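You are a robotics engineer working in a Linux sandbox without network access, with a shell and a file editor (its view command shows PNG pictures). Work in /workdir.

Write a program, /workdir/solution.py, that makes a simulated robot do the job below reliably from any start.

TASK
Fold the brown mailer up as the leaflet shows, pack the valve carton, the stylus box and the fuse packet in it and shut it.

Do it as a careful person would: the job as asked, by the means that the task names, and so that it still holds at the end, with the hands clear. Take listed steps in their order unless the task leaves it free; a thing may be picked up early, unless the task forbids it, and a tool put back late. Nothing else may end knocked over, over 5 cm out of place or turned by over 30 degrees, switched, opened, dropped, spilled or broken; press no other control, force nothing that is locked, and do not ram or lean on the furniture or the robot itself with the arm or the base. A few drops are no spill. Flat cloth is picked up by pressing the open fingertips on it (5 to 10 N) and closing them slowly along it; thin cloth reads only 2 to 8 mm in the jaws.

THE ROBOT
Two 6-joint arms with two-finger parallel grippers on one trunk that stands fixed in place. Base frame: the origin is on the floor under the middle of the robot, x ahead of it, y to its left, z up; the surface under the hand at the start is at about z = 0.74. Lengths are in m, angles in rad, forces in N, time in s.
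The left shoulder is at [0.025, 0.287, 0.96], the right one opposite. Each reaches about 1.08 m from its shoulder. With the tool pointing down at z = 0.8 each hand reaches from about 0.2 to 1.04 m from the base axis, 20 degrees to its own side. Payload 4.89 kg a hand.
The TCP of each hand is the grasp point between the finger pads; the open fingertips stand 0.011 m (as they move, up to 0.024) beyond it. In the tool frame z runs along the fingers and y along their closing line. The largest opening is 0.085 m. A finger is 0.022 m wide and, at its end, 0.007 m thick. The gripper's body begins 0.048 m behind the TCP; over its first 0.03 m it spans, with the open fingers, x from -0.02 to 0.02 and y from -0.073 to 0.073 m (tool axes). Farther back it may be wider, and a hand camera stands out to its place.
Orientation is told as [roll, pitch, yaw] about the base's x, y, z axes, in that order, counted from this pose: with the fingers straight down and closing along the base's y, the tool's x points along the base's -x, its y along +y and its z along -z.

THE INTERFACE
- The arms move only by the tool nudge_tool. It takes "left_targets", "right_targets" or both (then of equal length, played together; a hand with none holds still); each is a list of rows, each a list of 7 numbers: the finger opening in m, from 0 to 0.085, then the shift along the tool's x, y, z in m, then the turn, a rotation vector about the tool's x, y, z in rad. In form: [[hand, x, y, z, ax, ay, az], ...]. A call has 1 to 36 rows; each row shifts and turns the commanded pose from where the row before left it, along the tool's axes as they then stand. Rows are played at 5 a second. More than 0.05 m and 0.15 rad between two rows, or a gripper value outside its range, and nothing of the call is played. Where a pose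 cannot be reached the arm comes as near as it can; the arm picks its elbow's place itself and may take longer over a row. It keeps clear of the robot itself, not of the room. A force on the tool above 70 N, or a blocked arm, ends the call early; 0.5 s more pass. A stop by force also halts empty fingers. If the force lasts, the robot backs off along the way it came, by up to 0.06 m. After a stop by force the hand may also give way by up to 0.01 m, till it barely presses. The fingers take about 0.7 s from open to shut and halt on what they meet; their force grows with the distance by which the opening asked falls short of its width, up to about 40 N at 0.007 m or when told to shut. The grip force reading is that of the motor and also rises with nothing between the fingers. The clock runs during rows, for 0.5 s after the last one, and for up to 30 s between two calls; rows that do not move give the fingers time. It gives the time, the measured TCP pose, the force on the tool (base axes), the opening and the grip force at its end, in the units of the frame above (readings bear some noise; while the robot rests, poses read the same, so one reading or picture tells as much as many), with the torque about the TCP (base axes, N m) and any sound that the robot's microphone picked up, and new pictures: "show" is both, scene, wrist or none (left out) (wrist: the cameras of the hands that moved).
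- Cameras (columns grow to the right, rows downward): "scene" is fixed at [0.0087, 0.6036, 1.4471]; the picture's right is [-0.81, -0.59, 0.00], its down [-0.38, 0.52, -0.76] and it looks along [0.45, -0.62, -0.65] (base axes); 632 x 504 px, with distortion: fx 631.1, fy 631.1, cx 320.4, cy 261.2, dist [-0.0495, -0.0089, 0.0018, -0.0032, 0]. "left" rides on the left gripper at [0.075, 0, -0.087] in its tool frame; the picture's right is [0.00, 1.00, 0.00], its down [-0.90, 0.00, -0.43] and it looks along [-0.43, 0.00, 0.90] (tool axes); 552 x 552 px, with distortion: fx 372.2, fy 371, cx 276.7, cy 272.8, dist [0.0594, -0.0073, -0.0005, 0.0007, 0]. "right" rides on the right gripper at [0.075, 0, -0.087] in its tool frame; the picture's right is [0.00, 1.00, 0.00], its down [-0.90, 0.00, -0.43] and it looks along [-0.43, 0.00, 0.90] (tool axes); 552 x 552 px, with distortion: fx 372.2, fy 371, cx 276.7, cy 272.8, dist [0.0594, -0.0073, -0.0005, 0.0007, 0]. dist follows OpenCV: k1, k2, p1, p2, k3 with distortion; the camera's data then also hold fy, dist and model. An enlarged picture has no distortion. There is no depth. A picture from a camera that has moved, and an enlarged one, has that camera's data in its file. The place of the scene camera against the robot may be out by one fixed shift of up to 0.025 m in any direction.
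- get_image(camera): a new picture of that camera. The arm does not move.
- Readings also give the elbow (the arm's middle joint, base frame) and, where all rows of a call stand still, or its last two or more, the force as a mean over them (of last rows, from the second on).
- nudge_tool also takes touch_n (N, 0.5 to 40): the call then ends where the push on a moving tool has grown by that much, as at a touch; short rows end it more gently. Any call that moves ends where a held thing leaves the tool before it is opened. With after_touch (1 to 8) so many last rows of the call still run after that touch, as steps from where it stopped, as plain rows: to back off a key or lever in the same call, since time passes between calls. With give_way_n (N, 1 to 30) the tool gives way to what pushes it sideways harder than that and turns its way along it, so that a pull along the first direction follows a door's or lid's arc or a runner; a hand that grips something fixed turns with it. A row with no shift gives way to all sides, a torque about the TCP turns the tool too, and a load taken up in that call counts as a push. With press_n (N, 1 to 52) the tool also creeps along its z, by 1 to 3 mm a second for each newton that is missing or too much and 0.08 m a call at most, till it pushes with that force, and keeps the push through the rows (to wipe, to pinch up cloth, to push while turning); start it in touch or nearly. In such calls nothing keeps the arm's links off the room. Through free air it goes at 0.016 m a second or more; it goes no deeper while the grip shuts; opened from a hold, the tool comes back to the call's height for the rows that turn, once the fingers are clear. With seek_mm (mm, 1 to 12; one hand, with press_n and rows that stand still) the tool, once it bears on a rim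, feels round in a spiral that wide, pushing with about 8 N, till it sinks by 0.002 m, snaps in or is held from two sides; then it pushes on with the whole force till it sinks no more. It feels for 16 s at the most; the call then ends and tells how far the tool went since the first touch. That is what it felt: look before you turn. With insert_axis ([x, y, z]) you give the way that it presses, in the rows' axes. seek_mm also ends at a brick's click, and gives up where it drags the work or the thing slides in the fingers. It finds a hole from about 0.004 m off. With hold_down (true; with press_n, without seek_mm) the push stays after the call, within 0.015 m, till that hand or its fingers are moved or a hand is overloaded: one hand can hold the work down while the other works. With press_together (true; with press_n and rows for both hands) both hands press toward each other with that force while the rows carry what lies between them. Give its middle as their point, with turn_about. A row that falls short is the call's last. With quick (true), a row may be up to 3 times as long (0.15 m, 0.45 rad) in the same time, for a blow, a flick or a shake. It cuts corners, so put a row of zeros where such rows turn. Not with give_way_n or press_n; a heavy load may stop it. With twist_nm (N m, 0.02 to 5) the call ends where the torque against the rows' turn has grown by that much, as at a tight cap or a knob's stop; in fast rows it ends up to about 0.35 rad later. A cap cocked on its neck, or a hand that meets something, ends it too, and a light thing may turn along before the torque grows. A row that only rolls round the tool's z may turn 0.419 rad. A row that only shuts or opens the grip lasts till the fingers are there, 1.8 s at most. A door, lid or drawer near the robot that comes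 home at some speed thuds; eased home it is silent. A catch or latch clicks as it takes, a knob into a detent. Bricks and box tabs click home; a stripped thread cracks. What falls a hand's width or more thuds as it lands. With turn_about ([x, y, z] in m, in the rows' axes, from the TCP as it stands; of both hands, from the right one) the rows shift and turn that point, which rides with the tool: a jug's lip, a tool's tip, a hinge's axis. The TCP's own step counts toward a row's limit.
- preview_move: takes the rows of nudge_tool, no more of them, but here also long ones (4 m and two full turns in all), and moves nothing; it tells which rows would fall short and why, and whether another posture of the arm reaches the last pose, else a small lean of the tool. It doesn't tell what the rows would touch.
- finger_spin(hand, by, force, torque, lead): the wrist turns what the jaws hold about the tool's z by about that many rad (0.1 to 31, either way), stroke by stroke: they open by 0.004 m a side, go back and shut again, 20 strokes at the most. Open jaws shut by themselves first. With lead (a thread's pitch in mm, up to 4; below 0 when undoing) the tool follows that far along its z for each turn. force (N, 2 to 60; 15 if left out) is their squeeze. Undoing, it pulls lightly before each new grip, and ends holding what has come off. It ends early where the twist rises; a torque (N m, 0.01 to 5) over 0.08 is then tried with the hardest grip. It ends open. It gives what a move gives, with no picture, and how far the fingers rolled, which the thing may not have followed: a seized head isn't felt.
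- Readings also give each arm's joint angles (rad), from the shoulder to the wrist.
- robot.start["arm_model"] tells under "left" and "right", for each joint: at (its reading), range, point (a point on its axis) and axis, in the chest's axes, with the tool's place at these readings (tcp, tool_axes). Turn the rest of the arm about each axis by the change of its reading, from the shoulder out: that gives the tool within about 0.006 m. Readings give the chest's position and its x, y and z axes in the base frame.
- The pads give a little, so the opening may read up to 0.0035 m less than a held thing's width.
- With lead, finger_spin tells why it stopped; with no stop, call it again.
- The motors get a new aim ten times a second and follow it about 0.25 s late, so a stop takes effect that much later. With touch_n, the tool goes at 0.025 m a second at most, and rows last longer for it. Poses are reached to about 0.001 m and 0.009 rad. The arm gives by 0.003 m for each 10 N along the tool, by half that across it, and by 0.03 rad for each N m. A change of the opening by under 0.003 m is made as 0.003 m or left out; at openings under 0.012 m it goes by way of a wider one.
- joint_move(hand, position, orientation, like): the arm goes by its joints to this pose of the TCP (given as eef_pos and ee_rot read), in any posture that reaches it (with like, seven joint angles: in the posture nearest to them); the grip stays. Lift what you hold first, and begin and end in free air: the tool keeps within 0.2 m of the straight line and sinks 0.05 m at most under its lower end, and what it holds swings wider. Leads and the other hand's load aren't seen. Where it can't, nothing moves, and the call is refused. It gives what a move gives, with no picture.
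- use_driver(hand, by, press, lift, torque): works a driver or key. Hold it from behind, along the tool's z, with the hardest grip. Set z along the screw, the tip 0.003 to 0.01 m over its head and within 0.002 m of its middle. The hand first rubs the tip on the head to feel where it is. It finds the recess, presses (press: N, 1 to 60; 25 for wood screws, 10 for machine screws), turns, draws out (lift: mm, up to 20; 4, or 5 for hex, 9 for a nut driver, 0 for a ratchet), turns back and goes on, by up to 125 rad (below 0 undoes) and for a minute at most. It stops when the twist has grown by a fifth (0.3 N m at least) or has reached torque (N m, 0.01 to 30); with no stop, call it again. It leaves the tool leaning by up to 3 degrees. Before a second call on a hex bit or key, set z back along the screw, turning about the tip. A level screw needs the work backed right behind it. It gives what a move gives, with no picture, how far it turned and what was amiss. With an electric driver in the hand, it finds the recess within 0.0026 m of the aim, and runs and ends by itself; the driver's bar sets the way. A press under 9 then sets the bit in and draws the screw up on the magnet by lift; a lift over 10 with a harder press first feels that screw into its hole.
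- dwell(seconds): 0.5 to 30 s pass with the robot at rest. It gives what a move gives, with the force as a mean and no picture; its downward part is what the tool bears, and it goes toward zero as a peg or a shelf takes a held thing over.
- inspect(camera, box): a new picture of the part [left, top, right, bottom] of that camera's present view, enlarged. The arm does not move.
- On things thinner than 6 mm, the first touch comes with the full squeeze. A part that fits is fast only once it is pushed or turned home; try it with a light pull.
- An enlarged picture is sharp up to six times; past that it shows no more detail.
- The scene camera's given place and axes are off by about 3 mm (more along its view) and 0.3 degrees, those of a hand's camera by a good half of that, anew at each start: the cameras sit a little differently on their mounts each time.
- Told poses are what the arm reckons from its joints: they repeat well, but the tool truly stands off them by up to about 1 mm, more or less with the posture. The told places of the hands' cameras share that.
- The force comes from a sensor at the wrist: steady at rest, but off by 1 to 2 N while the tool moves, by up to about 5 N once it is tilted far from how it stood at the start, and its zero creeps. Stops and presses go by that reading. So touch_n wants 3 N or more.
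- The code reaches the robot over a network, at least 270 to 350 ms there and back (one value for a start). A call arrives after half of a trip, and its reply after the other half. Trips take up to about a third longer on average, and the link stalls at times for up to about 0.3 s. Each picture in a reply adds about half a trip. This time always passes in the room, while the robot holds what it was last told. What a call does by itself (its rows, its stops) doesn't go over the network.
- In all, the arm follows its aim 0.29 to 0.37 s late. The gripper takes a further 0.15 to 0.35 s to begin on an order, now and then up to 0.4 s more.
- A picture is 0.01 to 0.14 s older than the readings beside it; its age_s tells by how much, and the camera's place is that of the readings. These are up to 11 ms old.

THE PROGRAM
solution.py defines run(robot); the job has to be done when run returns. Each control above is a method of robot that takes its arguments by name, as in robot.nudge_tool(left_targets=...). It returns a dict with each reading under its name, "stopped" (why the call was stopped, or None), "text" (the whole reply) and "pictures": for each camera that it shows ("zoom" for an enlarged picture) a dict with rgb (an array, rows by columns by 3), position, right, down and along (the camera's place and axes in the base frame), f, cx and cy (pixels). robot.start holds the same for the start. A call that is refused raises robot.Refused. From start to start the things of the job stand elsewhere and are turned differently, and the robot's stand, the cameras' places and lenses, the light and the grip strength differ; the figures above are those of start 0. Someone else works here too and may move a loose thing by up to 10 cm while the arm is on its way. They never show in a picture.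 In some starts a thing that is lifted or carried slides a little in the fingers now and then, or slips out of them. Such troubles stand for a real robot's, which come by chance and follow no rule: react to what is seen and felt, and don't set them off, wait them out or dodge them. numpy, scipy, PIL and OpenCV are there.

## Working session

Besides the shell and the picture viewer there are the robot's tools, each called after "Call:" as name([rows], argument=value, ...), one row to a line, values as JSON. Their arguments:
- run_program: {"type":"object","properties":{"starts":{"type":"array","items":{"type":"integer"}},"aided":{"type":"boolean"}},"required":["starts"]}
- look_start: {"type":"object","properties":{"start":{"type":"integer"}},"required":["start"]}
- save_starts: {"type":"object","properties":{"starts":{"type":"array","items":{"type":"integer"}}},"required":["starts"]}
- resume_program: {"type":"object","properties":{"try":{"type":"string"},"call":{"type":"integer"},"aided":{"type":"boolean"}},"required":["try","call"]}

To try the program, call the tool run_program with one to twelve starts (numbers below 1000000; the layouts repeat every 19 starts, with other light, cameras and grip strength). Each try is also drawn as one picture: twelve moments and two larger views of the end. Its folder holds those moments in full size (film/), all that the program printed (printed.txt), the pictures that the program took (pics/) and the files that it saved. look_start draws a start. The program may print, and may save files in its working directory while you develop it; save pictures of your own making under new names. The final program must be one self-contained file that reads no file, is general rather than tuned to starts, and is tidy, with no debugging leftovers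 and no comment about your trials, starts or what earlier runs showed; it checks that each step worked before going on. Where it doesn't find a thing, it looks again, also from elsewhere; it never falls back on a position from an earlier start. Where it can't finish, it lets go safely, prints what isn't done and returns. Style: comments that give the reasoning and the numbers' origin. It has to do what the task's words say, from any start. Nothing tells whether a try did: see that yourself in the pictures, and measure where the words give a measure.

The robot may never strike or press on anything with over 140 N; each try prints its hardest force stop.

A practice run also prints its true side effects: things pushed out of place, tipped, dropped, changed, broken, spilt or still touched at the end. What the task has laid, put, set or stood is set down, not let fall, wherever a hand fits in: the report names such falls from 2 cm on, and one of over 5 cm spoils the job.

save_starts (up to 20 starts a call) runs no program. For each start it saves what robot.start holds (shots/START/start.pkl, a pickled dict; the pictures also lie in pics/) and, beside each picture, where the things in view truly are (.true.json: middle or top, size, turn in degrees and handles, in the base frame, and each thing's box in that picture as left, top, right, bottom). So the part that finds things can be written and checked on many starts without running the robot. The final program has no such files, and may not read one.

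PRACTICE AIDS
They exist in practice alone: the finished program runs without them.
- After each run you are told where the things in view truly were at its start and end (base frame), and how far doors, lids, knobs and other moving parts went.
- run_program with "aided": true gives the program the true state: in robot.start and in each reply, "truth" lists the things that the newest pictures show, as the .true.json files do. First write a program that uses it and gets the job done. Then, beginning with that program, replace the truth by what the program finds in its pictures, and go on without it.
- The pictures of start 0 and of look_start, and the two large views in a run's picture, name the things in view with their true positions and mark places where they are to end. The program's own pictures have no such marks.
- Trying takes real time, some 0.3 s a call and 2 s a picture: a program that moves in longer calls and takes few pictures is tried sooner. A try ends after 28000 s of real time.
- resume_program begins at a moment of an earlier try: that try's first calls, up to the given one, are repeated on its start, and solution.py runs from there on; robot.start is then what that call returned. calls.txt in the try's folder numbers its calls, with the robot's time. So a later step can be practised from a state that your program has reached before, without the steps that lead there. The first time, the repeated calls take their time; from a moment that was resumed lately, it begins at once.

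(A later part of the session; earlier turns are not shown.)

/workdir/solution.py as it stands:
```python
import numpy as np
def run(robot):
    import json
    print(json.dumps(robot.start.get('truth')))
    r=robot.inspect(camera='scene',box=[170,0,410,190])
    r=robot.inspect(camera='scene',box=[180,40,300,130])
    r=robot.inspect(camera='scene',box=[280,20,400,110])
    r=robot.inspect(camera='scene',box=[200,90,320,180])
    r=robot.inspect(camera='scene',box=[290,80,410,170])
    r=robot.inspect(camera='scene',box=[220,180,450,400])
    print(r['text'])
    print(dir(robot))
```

Call:
run_program(starts=[10], aided=true)

```text
start 10: the program ran to its end; ended at 3 s after 6 calls; force stops 0; side effects: none; picture: runs/003_start10/film.png
truly, at the start (base frame, m): brown mailer middle [0.489, 0.022, 0.741], turned -127.0 degrees; valve carton middle [0.562, 0.316, 0.752], turned -151.0 degrees; brown mailer inside top [0.492, 0.019, 0.743], turned -127.0 degrees; stylus box middle [0.721, -0.353, 0.749], turned 15.0 degrees; fuse packet middle [0.801, -0.218, 0.748], turned -170.0 degrees; brown mailer left inner wall middle [0.598, 0.166, 0.741], turned to -0.0 degrees (shut 90.0, open 0.0); brown mailer tuck flap middle [0.676, -0.12, 0.741], turned to -0.0 degrees (shut 90.0, open 0.0); brown mailer left wall top middle [0.579, 0.141, 0.741], turned to -0.0 degrees (shut 90.0, open 0.0); brown mailer right lid wing middle [0.557, -0.153, 0.741], turned to 0.0 degrees (shut 90.0, open 0.0); brown mailer left outer wall middle [0.559, 0.115, 0.741], turned to -0.0 degrees (shut 90.0, open 0.0); brown mailer left back ear middle [0.616, 0.06, 0.741], turned to 0.0 degrees (shut 90.0, open 0.0); brown mailer left front ear middle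 [0.49, 0.155, 0.741], turned to -0.0 degrees (shut 90.0, open 0.0); brown mailer lid middle [0.616, -0.074, 0.741], turned to -0.0 degrees (shut 90.0, open 0.0); brown mailer left lid wing middle [0.675, 0.004, 0.741], turned to 0.0 degrees (shut 90.0, open 0.0); brown mailer right back ear middle [0.487, -0.112, 0.741], turned to 0.0 degrees (shut 90.0, open 0.0); mailer leaflet middle [0.929, 0.05, 0.873], turned -80.0 degrees
truly, at the end (base frame, m): brown mailer middle [0.489, 0.022, 0.741], turned -127.0 degrees; valve carton middle [0.562, 0.316, 0.752], turned -151.0 degrees; brown mailer inside top [0.492, 0.019, 0.743], turned -127.0 degrees; stylus box middle [0.721, -0.353, 0.749], turned 15.0 degrees; fuse packet middle [0.801, -0.218, 0.748], turned -170.0 degrees; brown mailer left inner wall middle [0.598, 0.166, 0.741], turned to -0.0 degrees (shut 90.0, open 0.0); brown mailer tuck flap middle [0.676, -0.12, 0.741], turned to -0.0 degrees (shut 90.0, open 0.0); brown mailer left wall top middle [0.579, 0.141, 0.741], turned to -0.0 degrees (shut 90.0, open 0.0); brown mailer right lid wing middle [0.557, -0.153, 0.741], turned to 0.0 degrees (shut 90.0, open 0.0); brown mailer left outer wall middle [0.559, 0.115, 0.741], turned to -0.0 degrees (shut 90.0, open 0.0); brown mailer left back ear middle [0.616, 0.06, 0.741], turned to 0.0 degrees (shut 90.0, open 0.0); brown mailer left front ear middle [0.49, 0.155, 0.741], turned to -0.0 degrees (shut 90.0, open 0.0); brown mailer lid middle [0.616, -0.074, 0.741], turned to -0.0 degrees (shut 90.0, open 0.0); brown mailer left lid wing middle [0.675, 0.004, 0.741], turned to 0.0 degrees (shut 90.0, open 0.0); brown mailer right back ear middle [0.487, -0.112, 0.741], turned to 0.0 degrees (shut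 90.0, open 0.0); mailer leaflet middle [0.929, 0.05, 0.873], turned -80.0 degrees
truly, parts that move: brown mailer left inner wall turns from 90 (shut) to 0 (open) degrees: -0 at the start, -0 to -0 on the way, -0 at the end; brown mailer tuck flap turns from 90 (shut) to 0 (open) degrees: -0 at the start, -0 to -0 on the way, -0 at the end; brown mailer left wall top turns from 90 (shut) to 0 (open) degrees: -0 at the start, -0 to -0 on the way, -0 at the end; brown mailer right lid wing turns from 90 (shut) to 0 (open) degrees: 0 at the start, 0 to 0 on the way, 0 at the end; brown mailer left outer wall turns from 90 (shut) to 0 (open) degrees: -0 at the start, -0 to -0 on the way, -0 at the end; brown mailer left back ear turns from 90 (shut) to 0 (open) degrees: 0 at the start, 0 to 0 on the way, 0 at the end; brown mailer left front ear turns from 90 (shut) to 0 (open) degrees: -0 at the start, -0 to -0 on the way, -0 at the end; brown mailer lid turns from 90 (shut) to 0 (open) degrees: -0 at the start, -0 to -0 on the way, -0 at the end
, -0.12, 0.741], "handles": [[0.69, -0.13, 0.741]], "moves": "turns", "axis": [-0.6, -0.8, 0.0], "pivot": [0.656, -0.104, 0.741], "now": -0.0, "shut_open": [90.0, 0.0]}, {"name": "brown mailer left wall top", "centre": [0.579, 0.141, 0.741], "moves": "turns", "axis": [0.8, -0.6, 0.0], "pivot": [0.577, 0.138, 0.741], "now": -0.0, "shut_open": [90.0, 0.0]}, {"name": "brown mailer right lid wing", "centre": [0.557, -0.153, 0.741], "handles": [[0.554, -0.175, 0.741]], "moves": "turns", "axis": [-0.8, 0.6, 0.0], "pivot": [0.568, -0.135, 0.741], "now": 0.0, "shut_open": [90.0, 0.0]}, {"name": "brown mailer left outer wall", "centre": [0.559, 0.115, 0.741], "moves": "turns", "axis": [0.8, -0.6, 0.0], "pivot": [0.542, 0.092, 0.741],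 "now": -0.0, "shut_open": [90.0, 0.0]}, {"name": "brown mailer left back ear", "centre": [0.616, 0.06, 0.741], "handles": [[0.624, 0.076, 0.741]], "moves": "turns", "axis": [0.8, -0.6, 0.0], "pivot": [0.605, 0.041, 0.741], "now": 0.0, "shut_open": [90.0, 0.0]}, {"name": "brown mailer left front ear", "centre": [0.49, 0.155, 0.741], "handles": [[0.503, 0.166, 0.741]], "moves": "turns", "axis": [0.8, -0.6, 0.0], "pivot": [0.475, 0.138, 0.741], "now": -0.0, "shut_open": [90.0, 0.0]}, {"name": "brown mailer lid", "centre": [0.616, -0.074, 0.741], "moves": "turns", "axis": [-0.6, -0.8, 0.0], "pivot": [0.576, -0.044, 0.741], "now": -0.0, "shut_open": [90.0, 0.0]}, {"name": "brown mailer left lid wing", "centre": [0.675, 0.004, 0.741], "handles": [[0.695, 0.014, 0.741]], "moves": "turns", "axis": [0.8, -0.6, 0.0], "pivot": [0.661, -0.012, 0.741], "now": 0.0, "shut_open": [90.0, 0.0]}, {"name": "brown mailer right back ear", "centre": [0.487, -0.112, 0.741], "handles": [[0.474, -0.123, 0.741]], "moves": "turns", "axis": [-0.8, 0.6, 0.0], "pivot": [0.503, -0.095, 0.741], "now": 0.0, "shut_open": [90.0, 0.0]}, {"name": "mailer leaflet", "centre": [0.929, 0.05, 0.873], "size": [0.42, 0.193, 0.265], "yaw": -80.0, "tilt": 0, "foot_top_z": [0.74, 1.005]}]
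2.28 times; it has an f, cx and cy of its own
['Refused', '__class__', '__delattr__', '__dict__', '__dir__', '__doc__', '__eq__', '__firstlineno__', '__format__', '__ge__', '__getattr__', '__getattribute__', '__getstate__', '__gt__', '__hash__', '__init__', '__init_subclass__', '__le__', '__lt__', '__module__', '__ne__', '__new__', '__reduce__', '__reduce_ex__', '__repr__', '__setattr__', '__sizeof__', '__static_attributes__', '__str__', '__subclasshook__', '__weakref__', '_answer', '_n', 'start']
```

```bash
cd /workdir; ls -R runs/003_start10; cat runs/003_start10/calls.txt; python3 -c "
import cv2,numpy as np,glob
f=sorted(glob.glob('runs/003_start10/pics/*zoom*.png'));print(f)
ims=[cv2.imread(x) for x in f];print([m.shape for m in ims])
cv2.imwrite('pics/leaf.png',np.vstack([np.hstack(ims[1:3]),np.hstack(ims[3:5])]))
"
```

```text
runs/003_start10:
calls.txt
film
film.png
pics
printed.txt
solution.py

runs/003_start10/film:
00_0s.png
01_0s.png
02_0s.png
03_0s.png
04_0s.png
05_0s.png
06_3s.png
07_3s.png
08_3s.png
09_3s.png
10_3s.png
11_3s.png

runs/003_start10/pics:
000_left.json
000_left.png
000_right.json
000_right.png
000_scene.json
000_scene.png
001_zoom.json
001_zoom.png
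002_zoom.json
002_zoom.png
003_zoom.json
003_zoom.png
004_zoom.json
004_zoom.png
005_zoom.json
005_zoom.png
006_zoom.json
006_zoom.png
1 0.2 s inspect
2 0.7 s inspect
3 1.1 s inspect
4 1.5 s inspect
5 2.0 s inspect
6 2.5 s inspect
['runs/003_start10/pics/001_zoom.png', 'runs/003_start10/pics/002_zoom.png', 'runs/003_start10/pics/003_zoom.png', 'runs/003_start10/pics/004_zoom.png', 'runs/003_start10/pics/005_zoom.png', 'runs/003_start10/pics/006_zoom.png']
[(504, 632, 3), (504, 632, 3), (504, 632, 3), (504, 632, 3), (504, 632, 3), (504, 632, 3)]
```

View /workdir/pics/leaf.png

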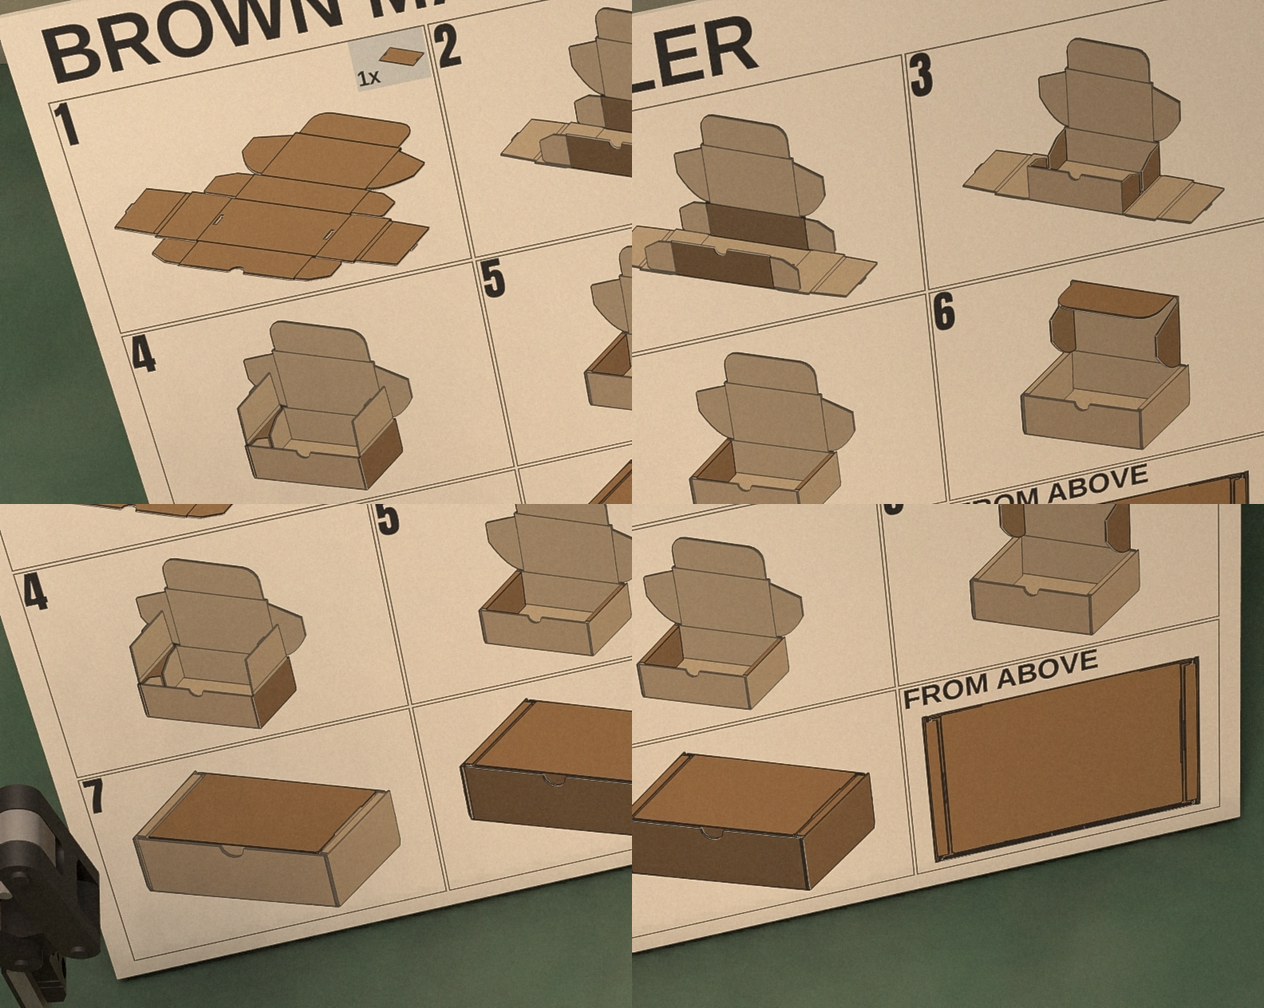

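View /workdir/runs/003_start10/film.png

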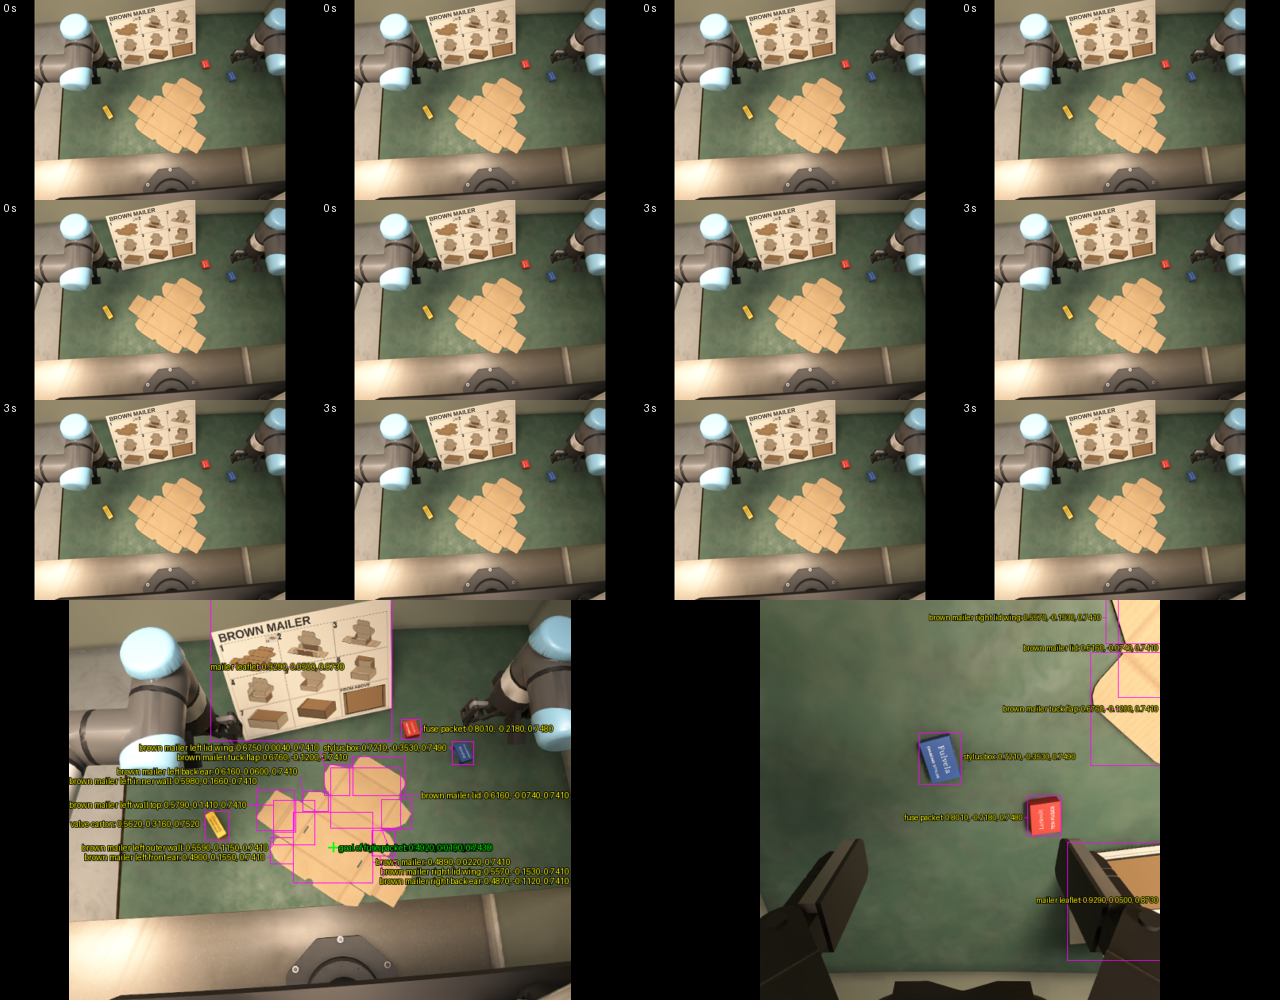

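```bash
cd /workdir; cat > geo.py <<'E'
import json,numpy as np,collections
acc=collections.defaultdict(lambda: collections.defaultdict(list))
for i in range(19):
    T={}
    for c in ['scene','left','right']:
        for t in json.load(open(f'shots/{i}/pics/000_{c}.true.json'))['things']: T[t['name']]=t
    m=T['brown mailer']; c=np.array(m['centre']); a=np.radians(m['yaw'])
    R=np.array([[np.cos(a),-np.sin(a),0],[np.sin(a),np.cos(a),0],[0,0,1]])
    for n,t in T.items():
        if n.startswith('brown mailer '):
            for k in ('centre','pivot','top'):
                if k in t: acc[n][k].append((np.array(t[k])-c)@R*1000)
            if 'handles' in t: acc[n]['h'].append((np.array(t['handles'][0])-c)@R*1000)
            if 'axis' in t: acc[n]['axis'].append(np.array(t['axis'])@R); acc[n]['so'].append(t['shut_open'])
for n in sorted(acc):
    print(n[13:],{k:(np.round(np.mean(v,0),1).tolist()) for k,v in acc[n].items()},len(list(acc[n].values())[0]))
E
python3 geo.py; python3 -c "import mujoco" ; python3 --version; which gcc g++ clang; python3 -c "import matplotlib"
```

```text
back wall {'centre': [0.4, 80.6, 0.0], 'pivot': [0.4, 51.3, 0.0], 'axis': [1.0, -0.0, 0.0], 'so': [90.0, 0.0]} 11
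front wall {'centre': [-0.0, -80.7, 0.0], 'pivot': [-0.2, -51.6, 0.0], 'axis': [-1.0, 0.0, 0.0], 'so': [90.0, 0.0]} 3
inside {'top': [0.0, 4.0, 2.0]} 19
left back ear {'centre': [-107.2, 79.0, 0.0], 'pivot': [-84.9, 81.3, 0.0], 'h': [-124.2, 75.4, 0.0], 'axis': [-0.0, 1.0, 0.0], 'so': [90.0, 0.0]} 18
left front ear {'centre': [-107.3, -79.2, 0.0], 'pivot': [-84.7, -81.2, 0.0], 'h': [-124.2, -75.3, 0.0], 'axis': [-0.0, 1.0, 0.0], 'so': [90.0, 0.0]} 10
left inner wall {'centre': [-181.3, 0.1, 0.0], 'pivot': [-153.2, 0.1, 0.0], 'h': [-202.1, 0.0, 0.0], 'axis': [-0.0, 1.0, 0.0], 'so': [90.0, 0.0]} 16
left lid wing {'centre': [-97.9, 160.0, 0.0], 'pivot': [-76.8, 157.8, 0.0], 'h': [-117.8, 170.2, 0.0], 'axis': [-0.0, 1.0, 0.0], 'so': [90.0, 0.0]} 15
left outer wall {'centre': [-117.4, 0.1, 0.0], 'pivot': [-88.2, 0.2, 0.0], 'axis': [-0.0, 1.0, 0.0], 'so': [90.0, 0.0]} 18
left wall top {'centre': [-149.8, 0.1, 0.0], 'pivot': [-146.2, 0.0, 0.0], 'axis': [-0.0, 1.0, 0.0], 'so': [90.0, 0.0]} 17
lid {'centre': [0.3, 159.5, 0.0], 'pivot': [0.2, 109.6, 0.0], 'axis': [1.0, -0.0, 0.0], 'so': [90.0, 0.0]} 12
right back ear {'centre': [107.5, 79.2, 0.0], 'pivot': [85.0, 81.4, 0.0], 'h': [124.6, 75.3, 0.0], 'axis': [0.0, -1.0, 0.0], 'so': [90.0, 0.0]} 14
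right front ear {'centre': [107.5, -78.9, 0.0], 'pivot': [84.9, -81.3, 0.0], 'h': [124.2, -74.8, 0.0], 'axis': [-0.0, -1.0, 0.0], 'so': [90.0, 0.0]} 3
right inner wall {'centre': [181.5, 0.2, 0.0], 'pivot': [153.2, 0.2, 0.0], 'h': [202.2, 0.4, 0.0], 'axis': [0.0, -1.0, 0.0], 'so': [90.0, 0.0]} 14
right lid wing {'centre': [98.1, 159.7, 0.0], 'pivot': [77.2, 157.9, 0.0], 'h': [118.1, 170.2, 0.0], 'axis': [0.0, -1.0, 0.0], 'so': [90.0, 0.0]} 15
right outer wall {'centre': [117.6, 0.2, 0.0], 'pivot': [88.2, 0.3, 0.0], 'axis': [0.0, -1.0, 0.0], 'so': [90.0, 0.0]} 9
right wall top {'centre': [150.0, 0.4, 0.0], 'pivot': [146.4, 0.3, 0.0], 'axis': [0.0, -1.0, 0.0], 'so': [90.0, 0.0]} 12
tuck flap {'centre': [0.5, 234.7, 0.0], 'pivot': [0.3, 209.1, 0.0], 'h': [0.5, 252.2, 0.0], 'axis': [1.0, 0.0, 0.0], 'so': [90.0, 0.0]} 12
Python 3.13.15which: no gcc in (/usr/local/sbin:/usr/local/bin:/usr/sbin:/usr/bin:/sbin:/bin)
which: no g++ in (/usr/local/sbin:/usr/local/bin:/usr/sbin:/usr/bin:/sbin:/bin)
which: no clang in (/usr/local/sbin:/usr/local/bin:/usr/sbin:/usr/bin:/sbin:/bin)
Traceback (most recent call last):
  File "<string>", line 1, in <module>
    import matplotlib
ModuleNotFoundError: No module named 'matplotlib'
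```

View /workdir/runs/003_start10/pics/006_zoom.png

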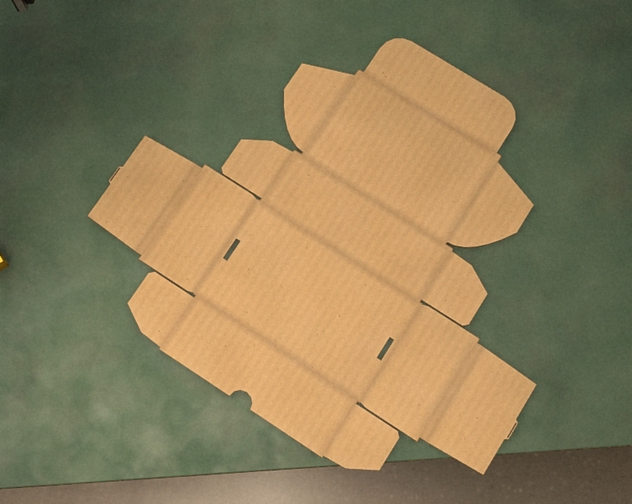

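```bash
mkdir -p /workdir/dev; cd /workdir/dev; cat > base.py <<'E'
import json
import numpy as np
import cv2
from scipy.spatial.transform import Rotation as Rot

R0 = np.diag([-1.0, 1.0, -1.0])
HANDS = ('left', 'right')
TABLE = 0.74


def rot(axis, deg):
    a = np.asarray(axis, float)
    return Rot.from_rotvec(a / np.linalg.norm(a) * np.radians(deg)).as_matrix()


EX, EY, EZ = np.eye(3)


def reach(w):
    y = 0.037 - (0.085 - w) / 2
    return 0.011 + np.sqrt(0.0575 ** 2 - y * y) - 0.044


class Rig:
    def __init__(self, robot):
        self.robot = robot
        self.last = robot.start
        self.truth = {}
        self.cmd = {h: (*self.pose(h), min(0.085, self.last[h + '_width'])) for h in HANDS}
        self.note(robot.start)

    def note(self, r):
        if 'left_eef_pos' in r:
            self.last = r
        for t in r.get('truth') or []:
            self.truth[t['name']] = t
        self.seen = {t['name']: t for t in r.get('truth') or []}
        return r

    def pose(self, h):
        return np.array(self.last[h + '_eef_pos']), Rot.from_euler('xyz', self.last[h + '_ee_rot']).as_matrix() @ R0

    def force(self, h):
        return np.array(self.last[h + '_ft_force'])

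    def resync(self, h):
        self.cmd[h] = (*self.pose(h), self.cmd[h][2])

    def line(self, a, b, step=0.04, turn=0.12, n=None):
        rv = Rot.from_matrix(a[1].T @ b[1]).as_rotvec()
        if n is None:
            n = int(max(1, np.ceil(np.linalg.norm(b[0] - a[0]) / step), np.ceil(np.linalg.norm(rv) / turn)))
        return [(a[0] + (b[0] - a[0]) * k / n, a[1] @ Rot.from_rotvec(rv * k / n).as_matrix(), b[2]) for k in range(1, n + 1)]

    def path(self, h, poses, step=0.04, turn=0.12):
        out, a = [], self.cmd[h]
        for b in poses:
            out += self.line(a, b, step, turn)
            a = b
        return out

    def rows(self, a, path):
        rows = []
        for b in path:
            rows.append([float(b[2]), *map(float, a[1].T @ (b[0] - a[0])), *map(float, Rot.from_matrix(a[1].T @ b[1]).as_rotvec())])
            a = b
        return rows

    def play(self, paths, **kw):
        n = max(len(p) for p in paths.values())
        paths = {h: p + [p[-1]] * (n - len(p)) for h, p in paths.items()}
        show = kw.pop('show', None)
        for i in range(0, n, 36):
            args = {h + '_targets': self.rows(self.cmd[h], p[i:i + 36]) for h, p in paths.items()}
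            if show and i + 36 >= n:
                args['show'] = show
            r = self.note(self.robot.nudge_tool(**args, **kw))
            for h, p in paths.items():
                self.cmd[h] = p[i:i + 36][-1]
            if r['stopped']:
                for h in paths:
                    self.resync(h)
                break
        return r

    def go(self, step=0.04, turn=0.12, left=None, right=None, **kw):
        return self.play({h: self.path(h, p, step, turn) for h, p in (('left', left), ('right', right)) if p}, **kw)

    def err(self, h):
        p, R = self.pose(h)
        return np.round((p - self.cmd[h][0]) * 1000, 1), np.round(np.degrees(Rot.from_matrix(R @ self.cmd[h][1].T).as_rotvec()), 1)
E
cat > e1.py <<'E'

def run(robot):
    g = Rig(robot)
    m = g.truth['brown mailer']
    c = np.array(m['centre']); c[2] = TABLE
    M = rot(EZ, m['yaw'])
    def cam_over(pt, hgt, yaw=0):
        R = rot(EZ, yaw) @ rot(EY, 20) @ R0
        return (pt + hgt * EZ - R @ np.array([0.075, 0, -0.087]), R, 0.085)
    r = g.go(left=[cam_over(c + M @ [0, 0.07, 0], 0.42)], right=[(np.array([0.45, -0.45, 1.05]), R0, 0.085)], show='both')
    print(r['text']); print(g.err('left'), g.err('right'))
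    for pt in ([-0.14, 0, 0], [0, 0, 0], [0, 0.17, 0]):
        r = g.go(left=[cam_over(c + M @ pt + [0.04, 0, 0], 0.24)], show='wrist')
        print(g.err('left'))
    # gripper seen from the side by the other hand
    for w in (0.085, 0.04, 0.0):
        Rr = rot(EZ, 90) @ R0
        Rl = rot(EZ, -90) @ rot(EY, -64.5) @ R0
        r = g.go(left=[(np.array([0.45, 0.1, 0.9]), Rl, 0.085)], right=[(np.array([0.45, -0.12, 0.95]), rot(EZ,-90)@R0, w)] * 6, show='both')
        print(r['stopped'], g.err('left'), g.err('right'), r['right_width'])
    r = g.go(right=[(np.array([0.45, -0.12, 0.95]), R0, 0.0)] * 6, left=[g.cmd['left']], show='both')
    print(r['text'])
E
cat base.py e1.py > ../solution.py
```

```text
(no output)
```

Call:
run_program(starts=[12], aided=true)

```text
start 12: the program ran to its end; ended at 27 s after 8 calls; force stops 0; side effects: none; picture: runs/004_start12/film.png
truly, at the start (base frame, m): brown mailer middle [0.411, -0.024, 0.741], turned -92.0 degrees; valve carton middle [0.623, 0.198, 0.752], turned 164.0 degrees; brown mailer inside top [0.415, -0.024, 0.743], turned -92.0 degrees; stylus box middle [0.527, -0.221, 0.749], turned -169.0 degrees; fuse packet middle [0.425, -0.3, 0.748], turned 42.0 degrees; brown mailer left back ear middle [0.494, 0.08, 0.741], turned to 0.0 degrees (shut 90.0, open 0.0); brown mailer left lid wing middle [0.575, 0.068, 0.741], turned to 0.0 degrees (shut 90.0, open 0.0); brown mailer left inner wall middle [0.418, 0.157, 0.741], turned to -0.0 degrees (shut 90.0, open 0.0); brown mailer left wall top middle [0.417, 0.125, 0.741], turned to -0.0 degrees (shut 90.0, open 0.0); brown mailer left outer wall middle [0.416, 0.093, 0.741], turned to -0.0 degrees (shut 90.0, open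 0.0); brown mailer right inner wall middle [0.405, -0.206, 0.741], turned to -0.0 degrees (shut 90.0, open 0.0); brown mailer right lid wing middle [0.567, -0.128, 0.741], turned to 0.0 degrees (shut 90.0, open 0.0); brown mailer back wall middle [0.492, -0.027, 0.741], turned to -0.0 degrees (shut 90.0, open 0.0); brown mailer lid middle [0.571, -0.03, 0.741], turned to -0.0 degrees (shut 90.0, open 0.0); brown mailer right back ear middle [0.486, -0.135, 0.741], turned to 0.0 degrees (shut 90.0, open 0.0); brown mailer right wall top middle [0.406, -0.174, 0.741], turned to -0.0 degrees (shut 90.0, open 0.0)
truly, at the end (base frame, m): brown mailer middle [0.411, -0.024, 0.741], turned -92.0 degrees; valve carton middle [0.623, 0.198, 0.752], turned 164.0 degrees; brown mailer inside top [0.415, -0.024, 0.743], turned -92.0 degrees; stylus box middle [0.527, -0.221, 0.749], turned -169.0 degrees; fuse packet middle [0.425, -0.3, 0.748], turned 42.0 degrees; brown mailer left outer wall middle [0.416, 0.093, 0.741], turned to -0.0 degrees (shut 90.0, open 0.0); brown mailer left wall top middle [0.417, 0.125, 0.741], turned to -0.0 degrees (shut 90.0, open 0.0); brown mailer left back ear middle [0.494, 0.08, 0.741], turned to 0.0 degrees (shut 90.0, open 0.0); brown mailer left inner wall middle [0.418, 0.157, 0.741], turned to -0.0 degrees (shut 90.0, open 0.0); brown mailer left front ear middle [0.336, 0.086, 0.741], turned to -0.0 degrees (shut 90.0, open 0.0); brown mailer left lid wing middle [0.575, 0.068, 0.741], turned to 0.0 degrees (shut 90.0, open 0.0); brown mailer back wall middle [0.492, -0.027, 0.741], turned to -0.0 degrees (shut 90.0, open 0.0); brown mailer right back ear middle [0.486, -0.135, 0.741], turned to 0.0 degrees (shut 90.0, open 0.0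); brown mailer right outer wall middle [0.407, -0.142, 0.741], turned to -0.0 degrees (shut 90.0, open 0.0); brown mailer right wall top middle [0.406, -0.174, 0.741], turned to -0.0 degrees (shut 90.0, open 0.0); brown mailer right inner wall middle [0.405, -0.206, 0.741], turned to -0.0 degrees (shut 90.0, open 0.0)
truly, parts that move: brown mailer left back ear turns from 90 (shut) to 0 (open) degrees: 0 at the start, 0 to 0 on the way, 0 at the end; brown mailer left lid wing turns from 90 (shut) to 0 (open) degrees: 0 at the start, 0 to 0 on the way, 0 at the end; brown mailer left inner wall turns from 90 (shut) to 0 (open) degrees: -0 at the start, -0 to -0 on the way, -0 at the end; brown mailer left wall top turns from 90 (shut) to 0 (open) degrees: -0 at the start, -0 to -0 on the way, -0 at the end; brown mailer left outer wall turns from 90 (shut) to 0 (open) degrees: -0 at the start, -0 to -0 on the way, -0 at the end; brown mailer right inner wall turns from 90 (shut) to 0 (open) degrees: -0 at the start, -0 to -0 on the way, -0 at the end; brown mailer right lid wing turns from 90 (shut) to 0 (open) degrees: 0 at the start, 0 to 0 on the way, 0 at the end; brown mailer back wall turns from 90 (shut) to 0 (open) degrees: -0 at the start, -0 to -0 on the way, -0 at the end
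time_s: 2.0
left_eef_pos: [0.521, -0.0264, 1.0528]
left_ee_rot: [0.004, 0.349, -0.002]
left_ft_force: [0.0, 0.5, 0.5]
left_moment: [-0.11, -0.06, 0.01]
left_width: 0.0853
left_finger_force: 0.0
left_joint angles: [0.497, 0.503, 0.0, 1.124, 1.316, 1.41, 0.469]
left_elbow: [0.237, 0.316, 1.3332]
right_eef_pos: [0.45, -0.4496, 1.0501]
right_ee_rot: [0.0, -0.002, 0.0]
right_ft_force: [0.0, -0.4, 0.1]
right_moment: [0.07, 0.01, 0.0]
right_width: 0.0853
right_finger_force: 0.1
right_joint angles: [-0.426, -0.279, 0.0, 2.047, 1.768, 1.569, -0.426]
right_elbow: [-0.044, -0.3649, 1.3691]
left joints allow a turn about the tool's z of: [3.491, -2.443]
right joints allow a turn about the tool's z of: [3.491, -2.618]
chest position: [0.0002, 0.0002, 0.96]
chest axes: [[1.0, -0.0002, 0.0], [0.0002, 1.0, -0.0001], [0.0, 0.0001, 1.0]]
(array([-0.7,  0. ,  0.2]), array([ 0.2, -0. , -0.2])) (array([0. , 0.4, 0.1]), array([ 0. , -0.1,  0. ]))
(array([-0.3,  0.3,  0.3]), array([-0.1,  0.2, -0.1]))
(array([-0.5, -0.1,  0.4]), array([ 0.1,  0.1, -0.2]))
(array([-0.3, -0.2,  0. ]), array([ 0.1,  0.2, -0.2]))
None (array([-0.3, -0.4,  0. ]), array([-0.1, -0. ,  0.1])) (array([0.4, 0. , 0.4]), array([-0. , -0.2, -0. ])) 0.0853
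None (array([-0.3, -0.4,  0. ]), array([-0.1, -0. ,  0.2])) (array([0.4, 0. , 0.3]), array([-0. , -0.2, -0. ])) 0.04
None (array([-0.3, -0.5,  0. ]), array([-0.1, -0. ,  0.1])) (array([0.4, 0. , 0.3]), array([-0. , -0.2, -0. ])) 0.0
time_s: 26.3
left_eef_pos: [0.4497, 0.0995, 0.9]
left_ee_rot: [0.0, -1.127, -1.569]
left_ft_force: [0.5, 2.2, -2.2]
left_mean force: [0.43, 2.06, -2.18]
left_moment: [-0.34, -0.07, -0.01]
left_width: 0.0853
left_finger_force: 0.0
left_joint angles: [-0.084, 0.253, 0.0, 2.428, 2.513, 0.45, -1.758]
left_elbow: [0.1658, 0.4219, 1.3721]
right_eef_pos: [0.4502, -0.12, 0.9503]
right_ee_rot: [0.0, 0.0, -0.002]
right_ft_force: [-0.1, 0.1, 0.3]
right_mean force: [-0.01, 0.04, 0.25]
right_moment: [-0.01, -0.02, -0.01]
right_width: 0.0
right_finger_force: 16.0
right_joint angles: [0.38, 0.073, 0.0, 2.007, 2.08, 1.571, 0.382]
right_elbow: [0.0861, -0.4021, 1.3841]
left joints allow a turn about the tool's z of: [1.222, -4.712]
right joints allow a turn about the tool's z of: [2.618, -3.316]
chest position: [0.0002, 0.0002, 0.96]
chest axes: [[1.0, 0.0, 0.0], [0.0, 1.0, 0.0], [0.0, 0.0, 1.0]]
```

```bash
cd /workdir; ls runs/004_start12/pics | tr '\n' ' '; cat > dev/tile.py <<'E'
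import sys,cv2,numpy as np,os
out=sys.argv[1]; cols=int(sys.argv[2]); W=int(sys.argv[3]); fs=sys.argv[4:]
ims=[]
for f in fs:
    m=cv2.imread(f); s=W/max(m.shape[:2]); m=cv2.resize(m,None,fx=s,fy=s,interpolation=cv2.INTER_AREA if s<1 else cv2.INTER_CUBIC)
    c=np.zeros((W,W,3),np.uint8); c[:m.shape[0],:m.shape[1]]=m[:W,:W]
    cv2.putText(c,os.path.basename(f)[:-4],(4,16),0,0.5,(0,255,255),1); ims.append(c)
while len(ims)%cols: ims.append(np.zeros_like(ims[0]))
cv2.imwrite(out,np.vstack([np.hstack(ims[i:i+cols]) for i in range(0,len(ims),cols)]))
E
d=runs/004_start12/pics; python3 dev/tile.py pics/t.png 4 480 $d/00[1-8]_left.png
```

```text
000_left.json 000_left.png 000_right.json 000_right.png 000_scene.json 000_scene.png 001_left.json 001_left.png 001_right.json 001_right.png 001_scene.json 001_scene.png 002_left.json 002_left.png 003_left.json 003_left.png 004_left.json 004_left.png 006_left.json 006_left.png 006_right.json 006_right.png 006_scene.json 006_scene.png 007_left.json 007_left.png 007_right.json 007_right.png 007_scene.json 007_scene.png 008_left.json 008_left.png 008_right.json 008_right.png 008_scene.json 008_scene.png 009_left.json 009_left.png 009_right.json 009_right.png 009_scene.json 009_scene.png 
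```

View /workdir/pics/t.png

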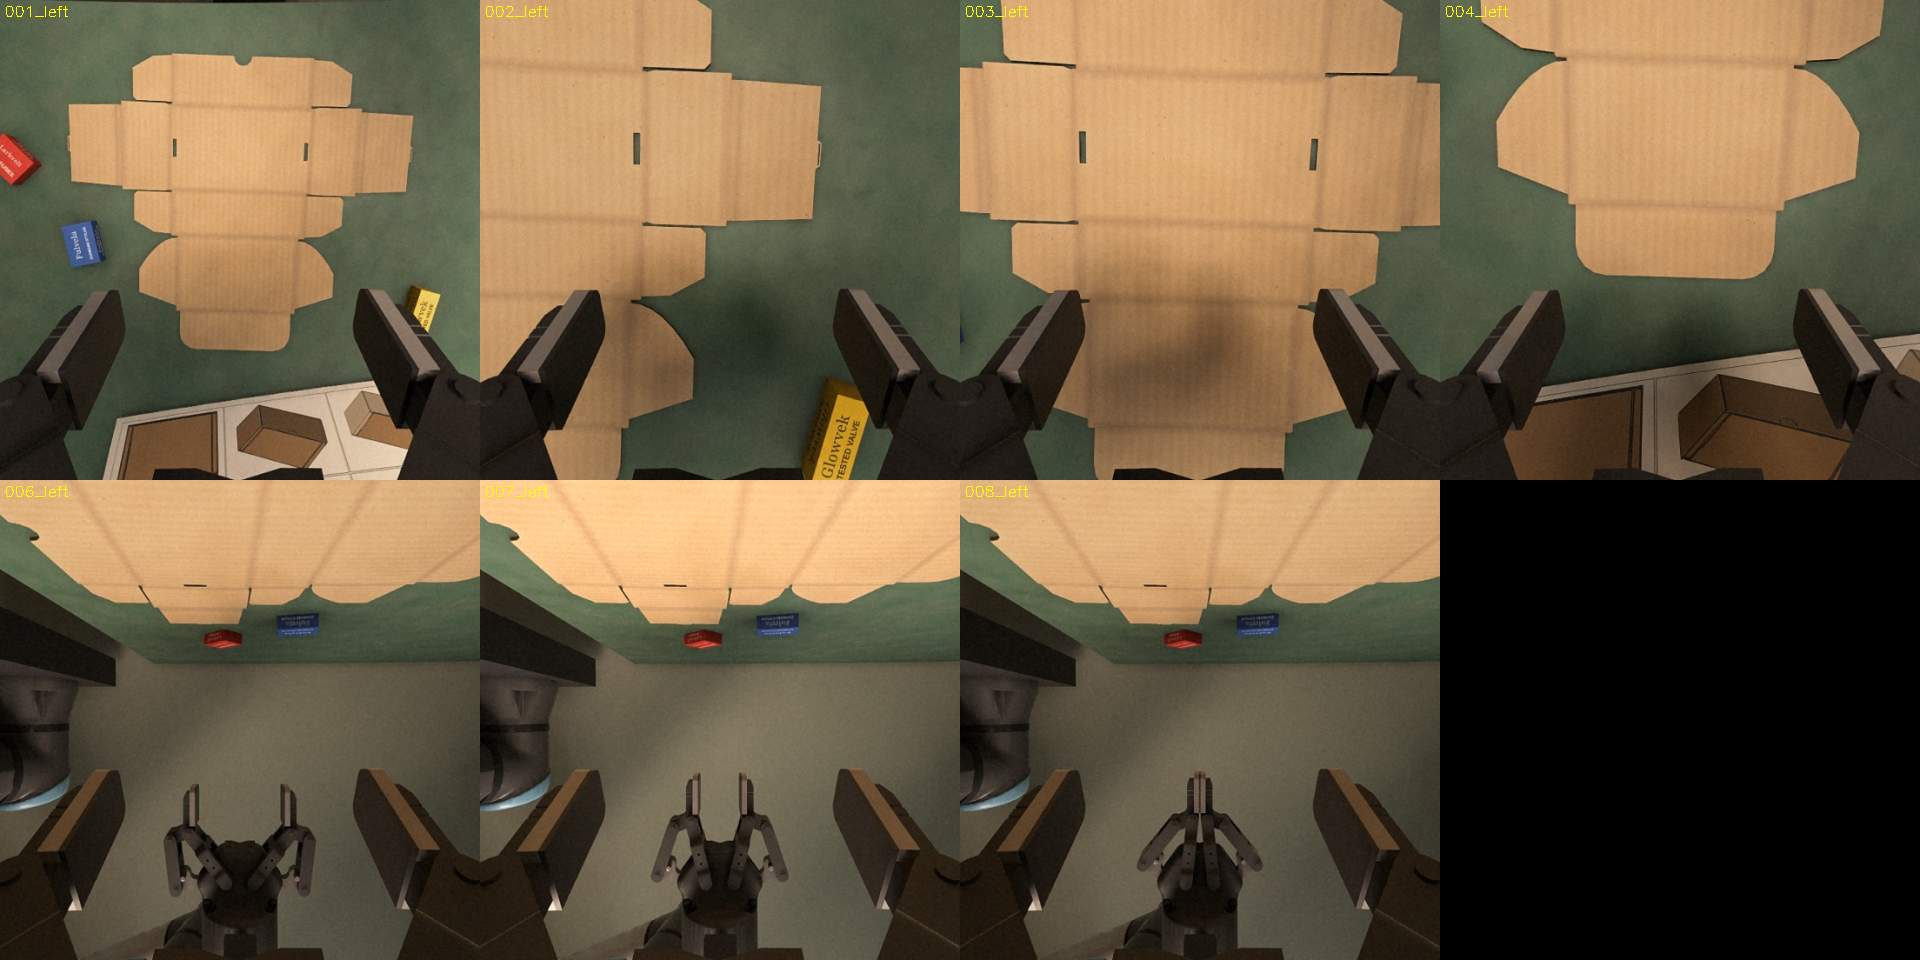

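```bash
cd /workdir; cat > dev/cam.py <<'E'
import json,cv2,numpy as np
def load(f):
    d=json.load(open(f[:-4]+'.json')); d={k:(np.array(v) if isinstance(v,list) else v) for k,v in d.items()}
    d['rgb']=cv2.imread(f)[...,::-1].copy(); return d
def project(pic,P):
    q=np.asarray(P,float)-pic['position']
    z=q@pic['along']; x=q@pic['right']/z; y=q@pic['down']/z
    d=pic.get('dist')
    if d is not None:
        k1,k2,p1,p2,k3=d; r2=x*x+y*y; s=1+r2*(k1+r2*(k2+r2*k3))
        x,y=x*s+2*p1*x*y+p2*(r2+2*x*x), y*s+p1*(r2+2*y*y)+2*p2*x*y
    return np.stack([pic['cx']+pic['f']*x,pic['cy']+pic.get('fy',pic['f'])*y],-1)
def ortho(pic,o,u,v,ur,vr,s,grid=10):
    U,V=np.meshgrid(np.arange(ur[0],ur[1],1/s),np.arange(vr[1],vr[0],-1/s))
    P=o+U[...,None]*u/1000+V[...,None]*v/1000
    px=project(pic,P).astype(np.float32)
    m=cv2.remap(pic['rgb'][...,::-1],px[...,0],px[...,1],cv2.INTER_CUBIC).copy()
    if grid:
        o2=m.copy()
        for a in range(int(np.ceil(ur[0]/grid))*grid,ur[1],grid):
            x=int(round((a-ur[0])*s)); cv2.line(o2,(x,0),(x,m.shape[0]),(255,255,0) if a%50 else (255,0,0),1)
        for a in range(int(np.ceil(vr[0]/grid))*grid,vr[1],grid):
            y=int(round((vr[1]-a)*s)); cv2.line(o2,(0,y),(m.shape[1],y),(255,255,0) if a%50 else (255,0,0),1)
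        m=cv2.addWeighted(m,0.7,o2,0.3,0)
        for a in range(int(np.ceil(ur[0]/50))*50,ur[1],50): cv2.putText(m,str(a),(int((a-ur[0])*s),12),0,0.45,(255,255,255),1)
        for a in range(int(np.ceil(vr[0]/50))*50,vr[1],50): cv2.putText(m,str(a),(0,int((vr[1]-a)*s)),0,0.45,(255,255,255),1)
    return m
E
cat > dev/o1.py <<'E'
from cam import *
d='../runs/004_start12/pics/'
a=np.radians(-92.2); u=np.array([np.cos(a),np.sin(a),0]); v=np.array([-np.sin(a),np.cos(a),0]); o=np.array([0.411,-0.024,0.7427])
m1=ortho(load(d+'002_left.png'),o,u,v,(-225,-20),(-120,110),4)
m2=ortho(load(d+'004_left.png'),o,u,v,(-130,75),(40,270),4)
cv2.imwrite('../pics/t.png',np.hstack([m1,m2]))
ms=[]
for k in (6,7,8):
    ms.append(ortho(load(d+f'00{k}_left.png'),np.array([0.4504,-0.12+0.011,0.9503]),np.array([1,0,0.]),np.array([0,0,1.]),(-80,80),(-35,150),3))
ms.append(ortho(load(d+f'009_left.png'),np.array([0.4504,-0.12+0.00,0.9503]),np.array([1,0,0.]),np.array([0,0,1.]),(-110,50),(-35,150),3))
m=np.hstack(ms); m=(255*(m/255.)**0.6).astype(np.uint8)
cv2.imwrite('../pics/t2.png',m)
E
cd dev; python3 o1.py
```

```text
(no output)
```

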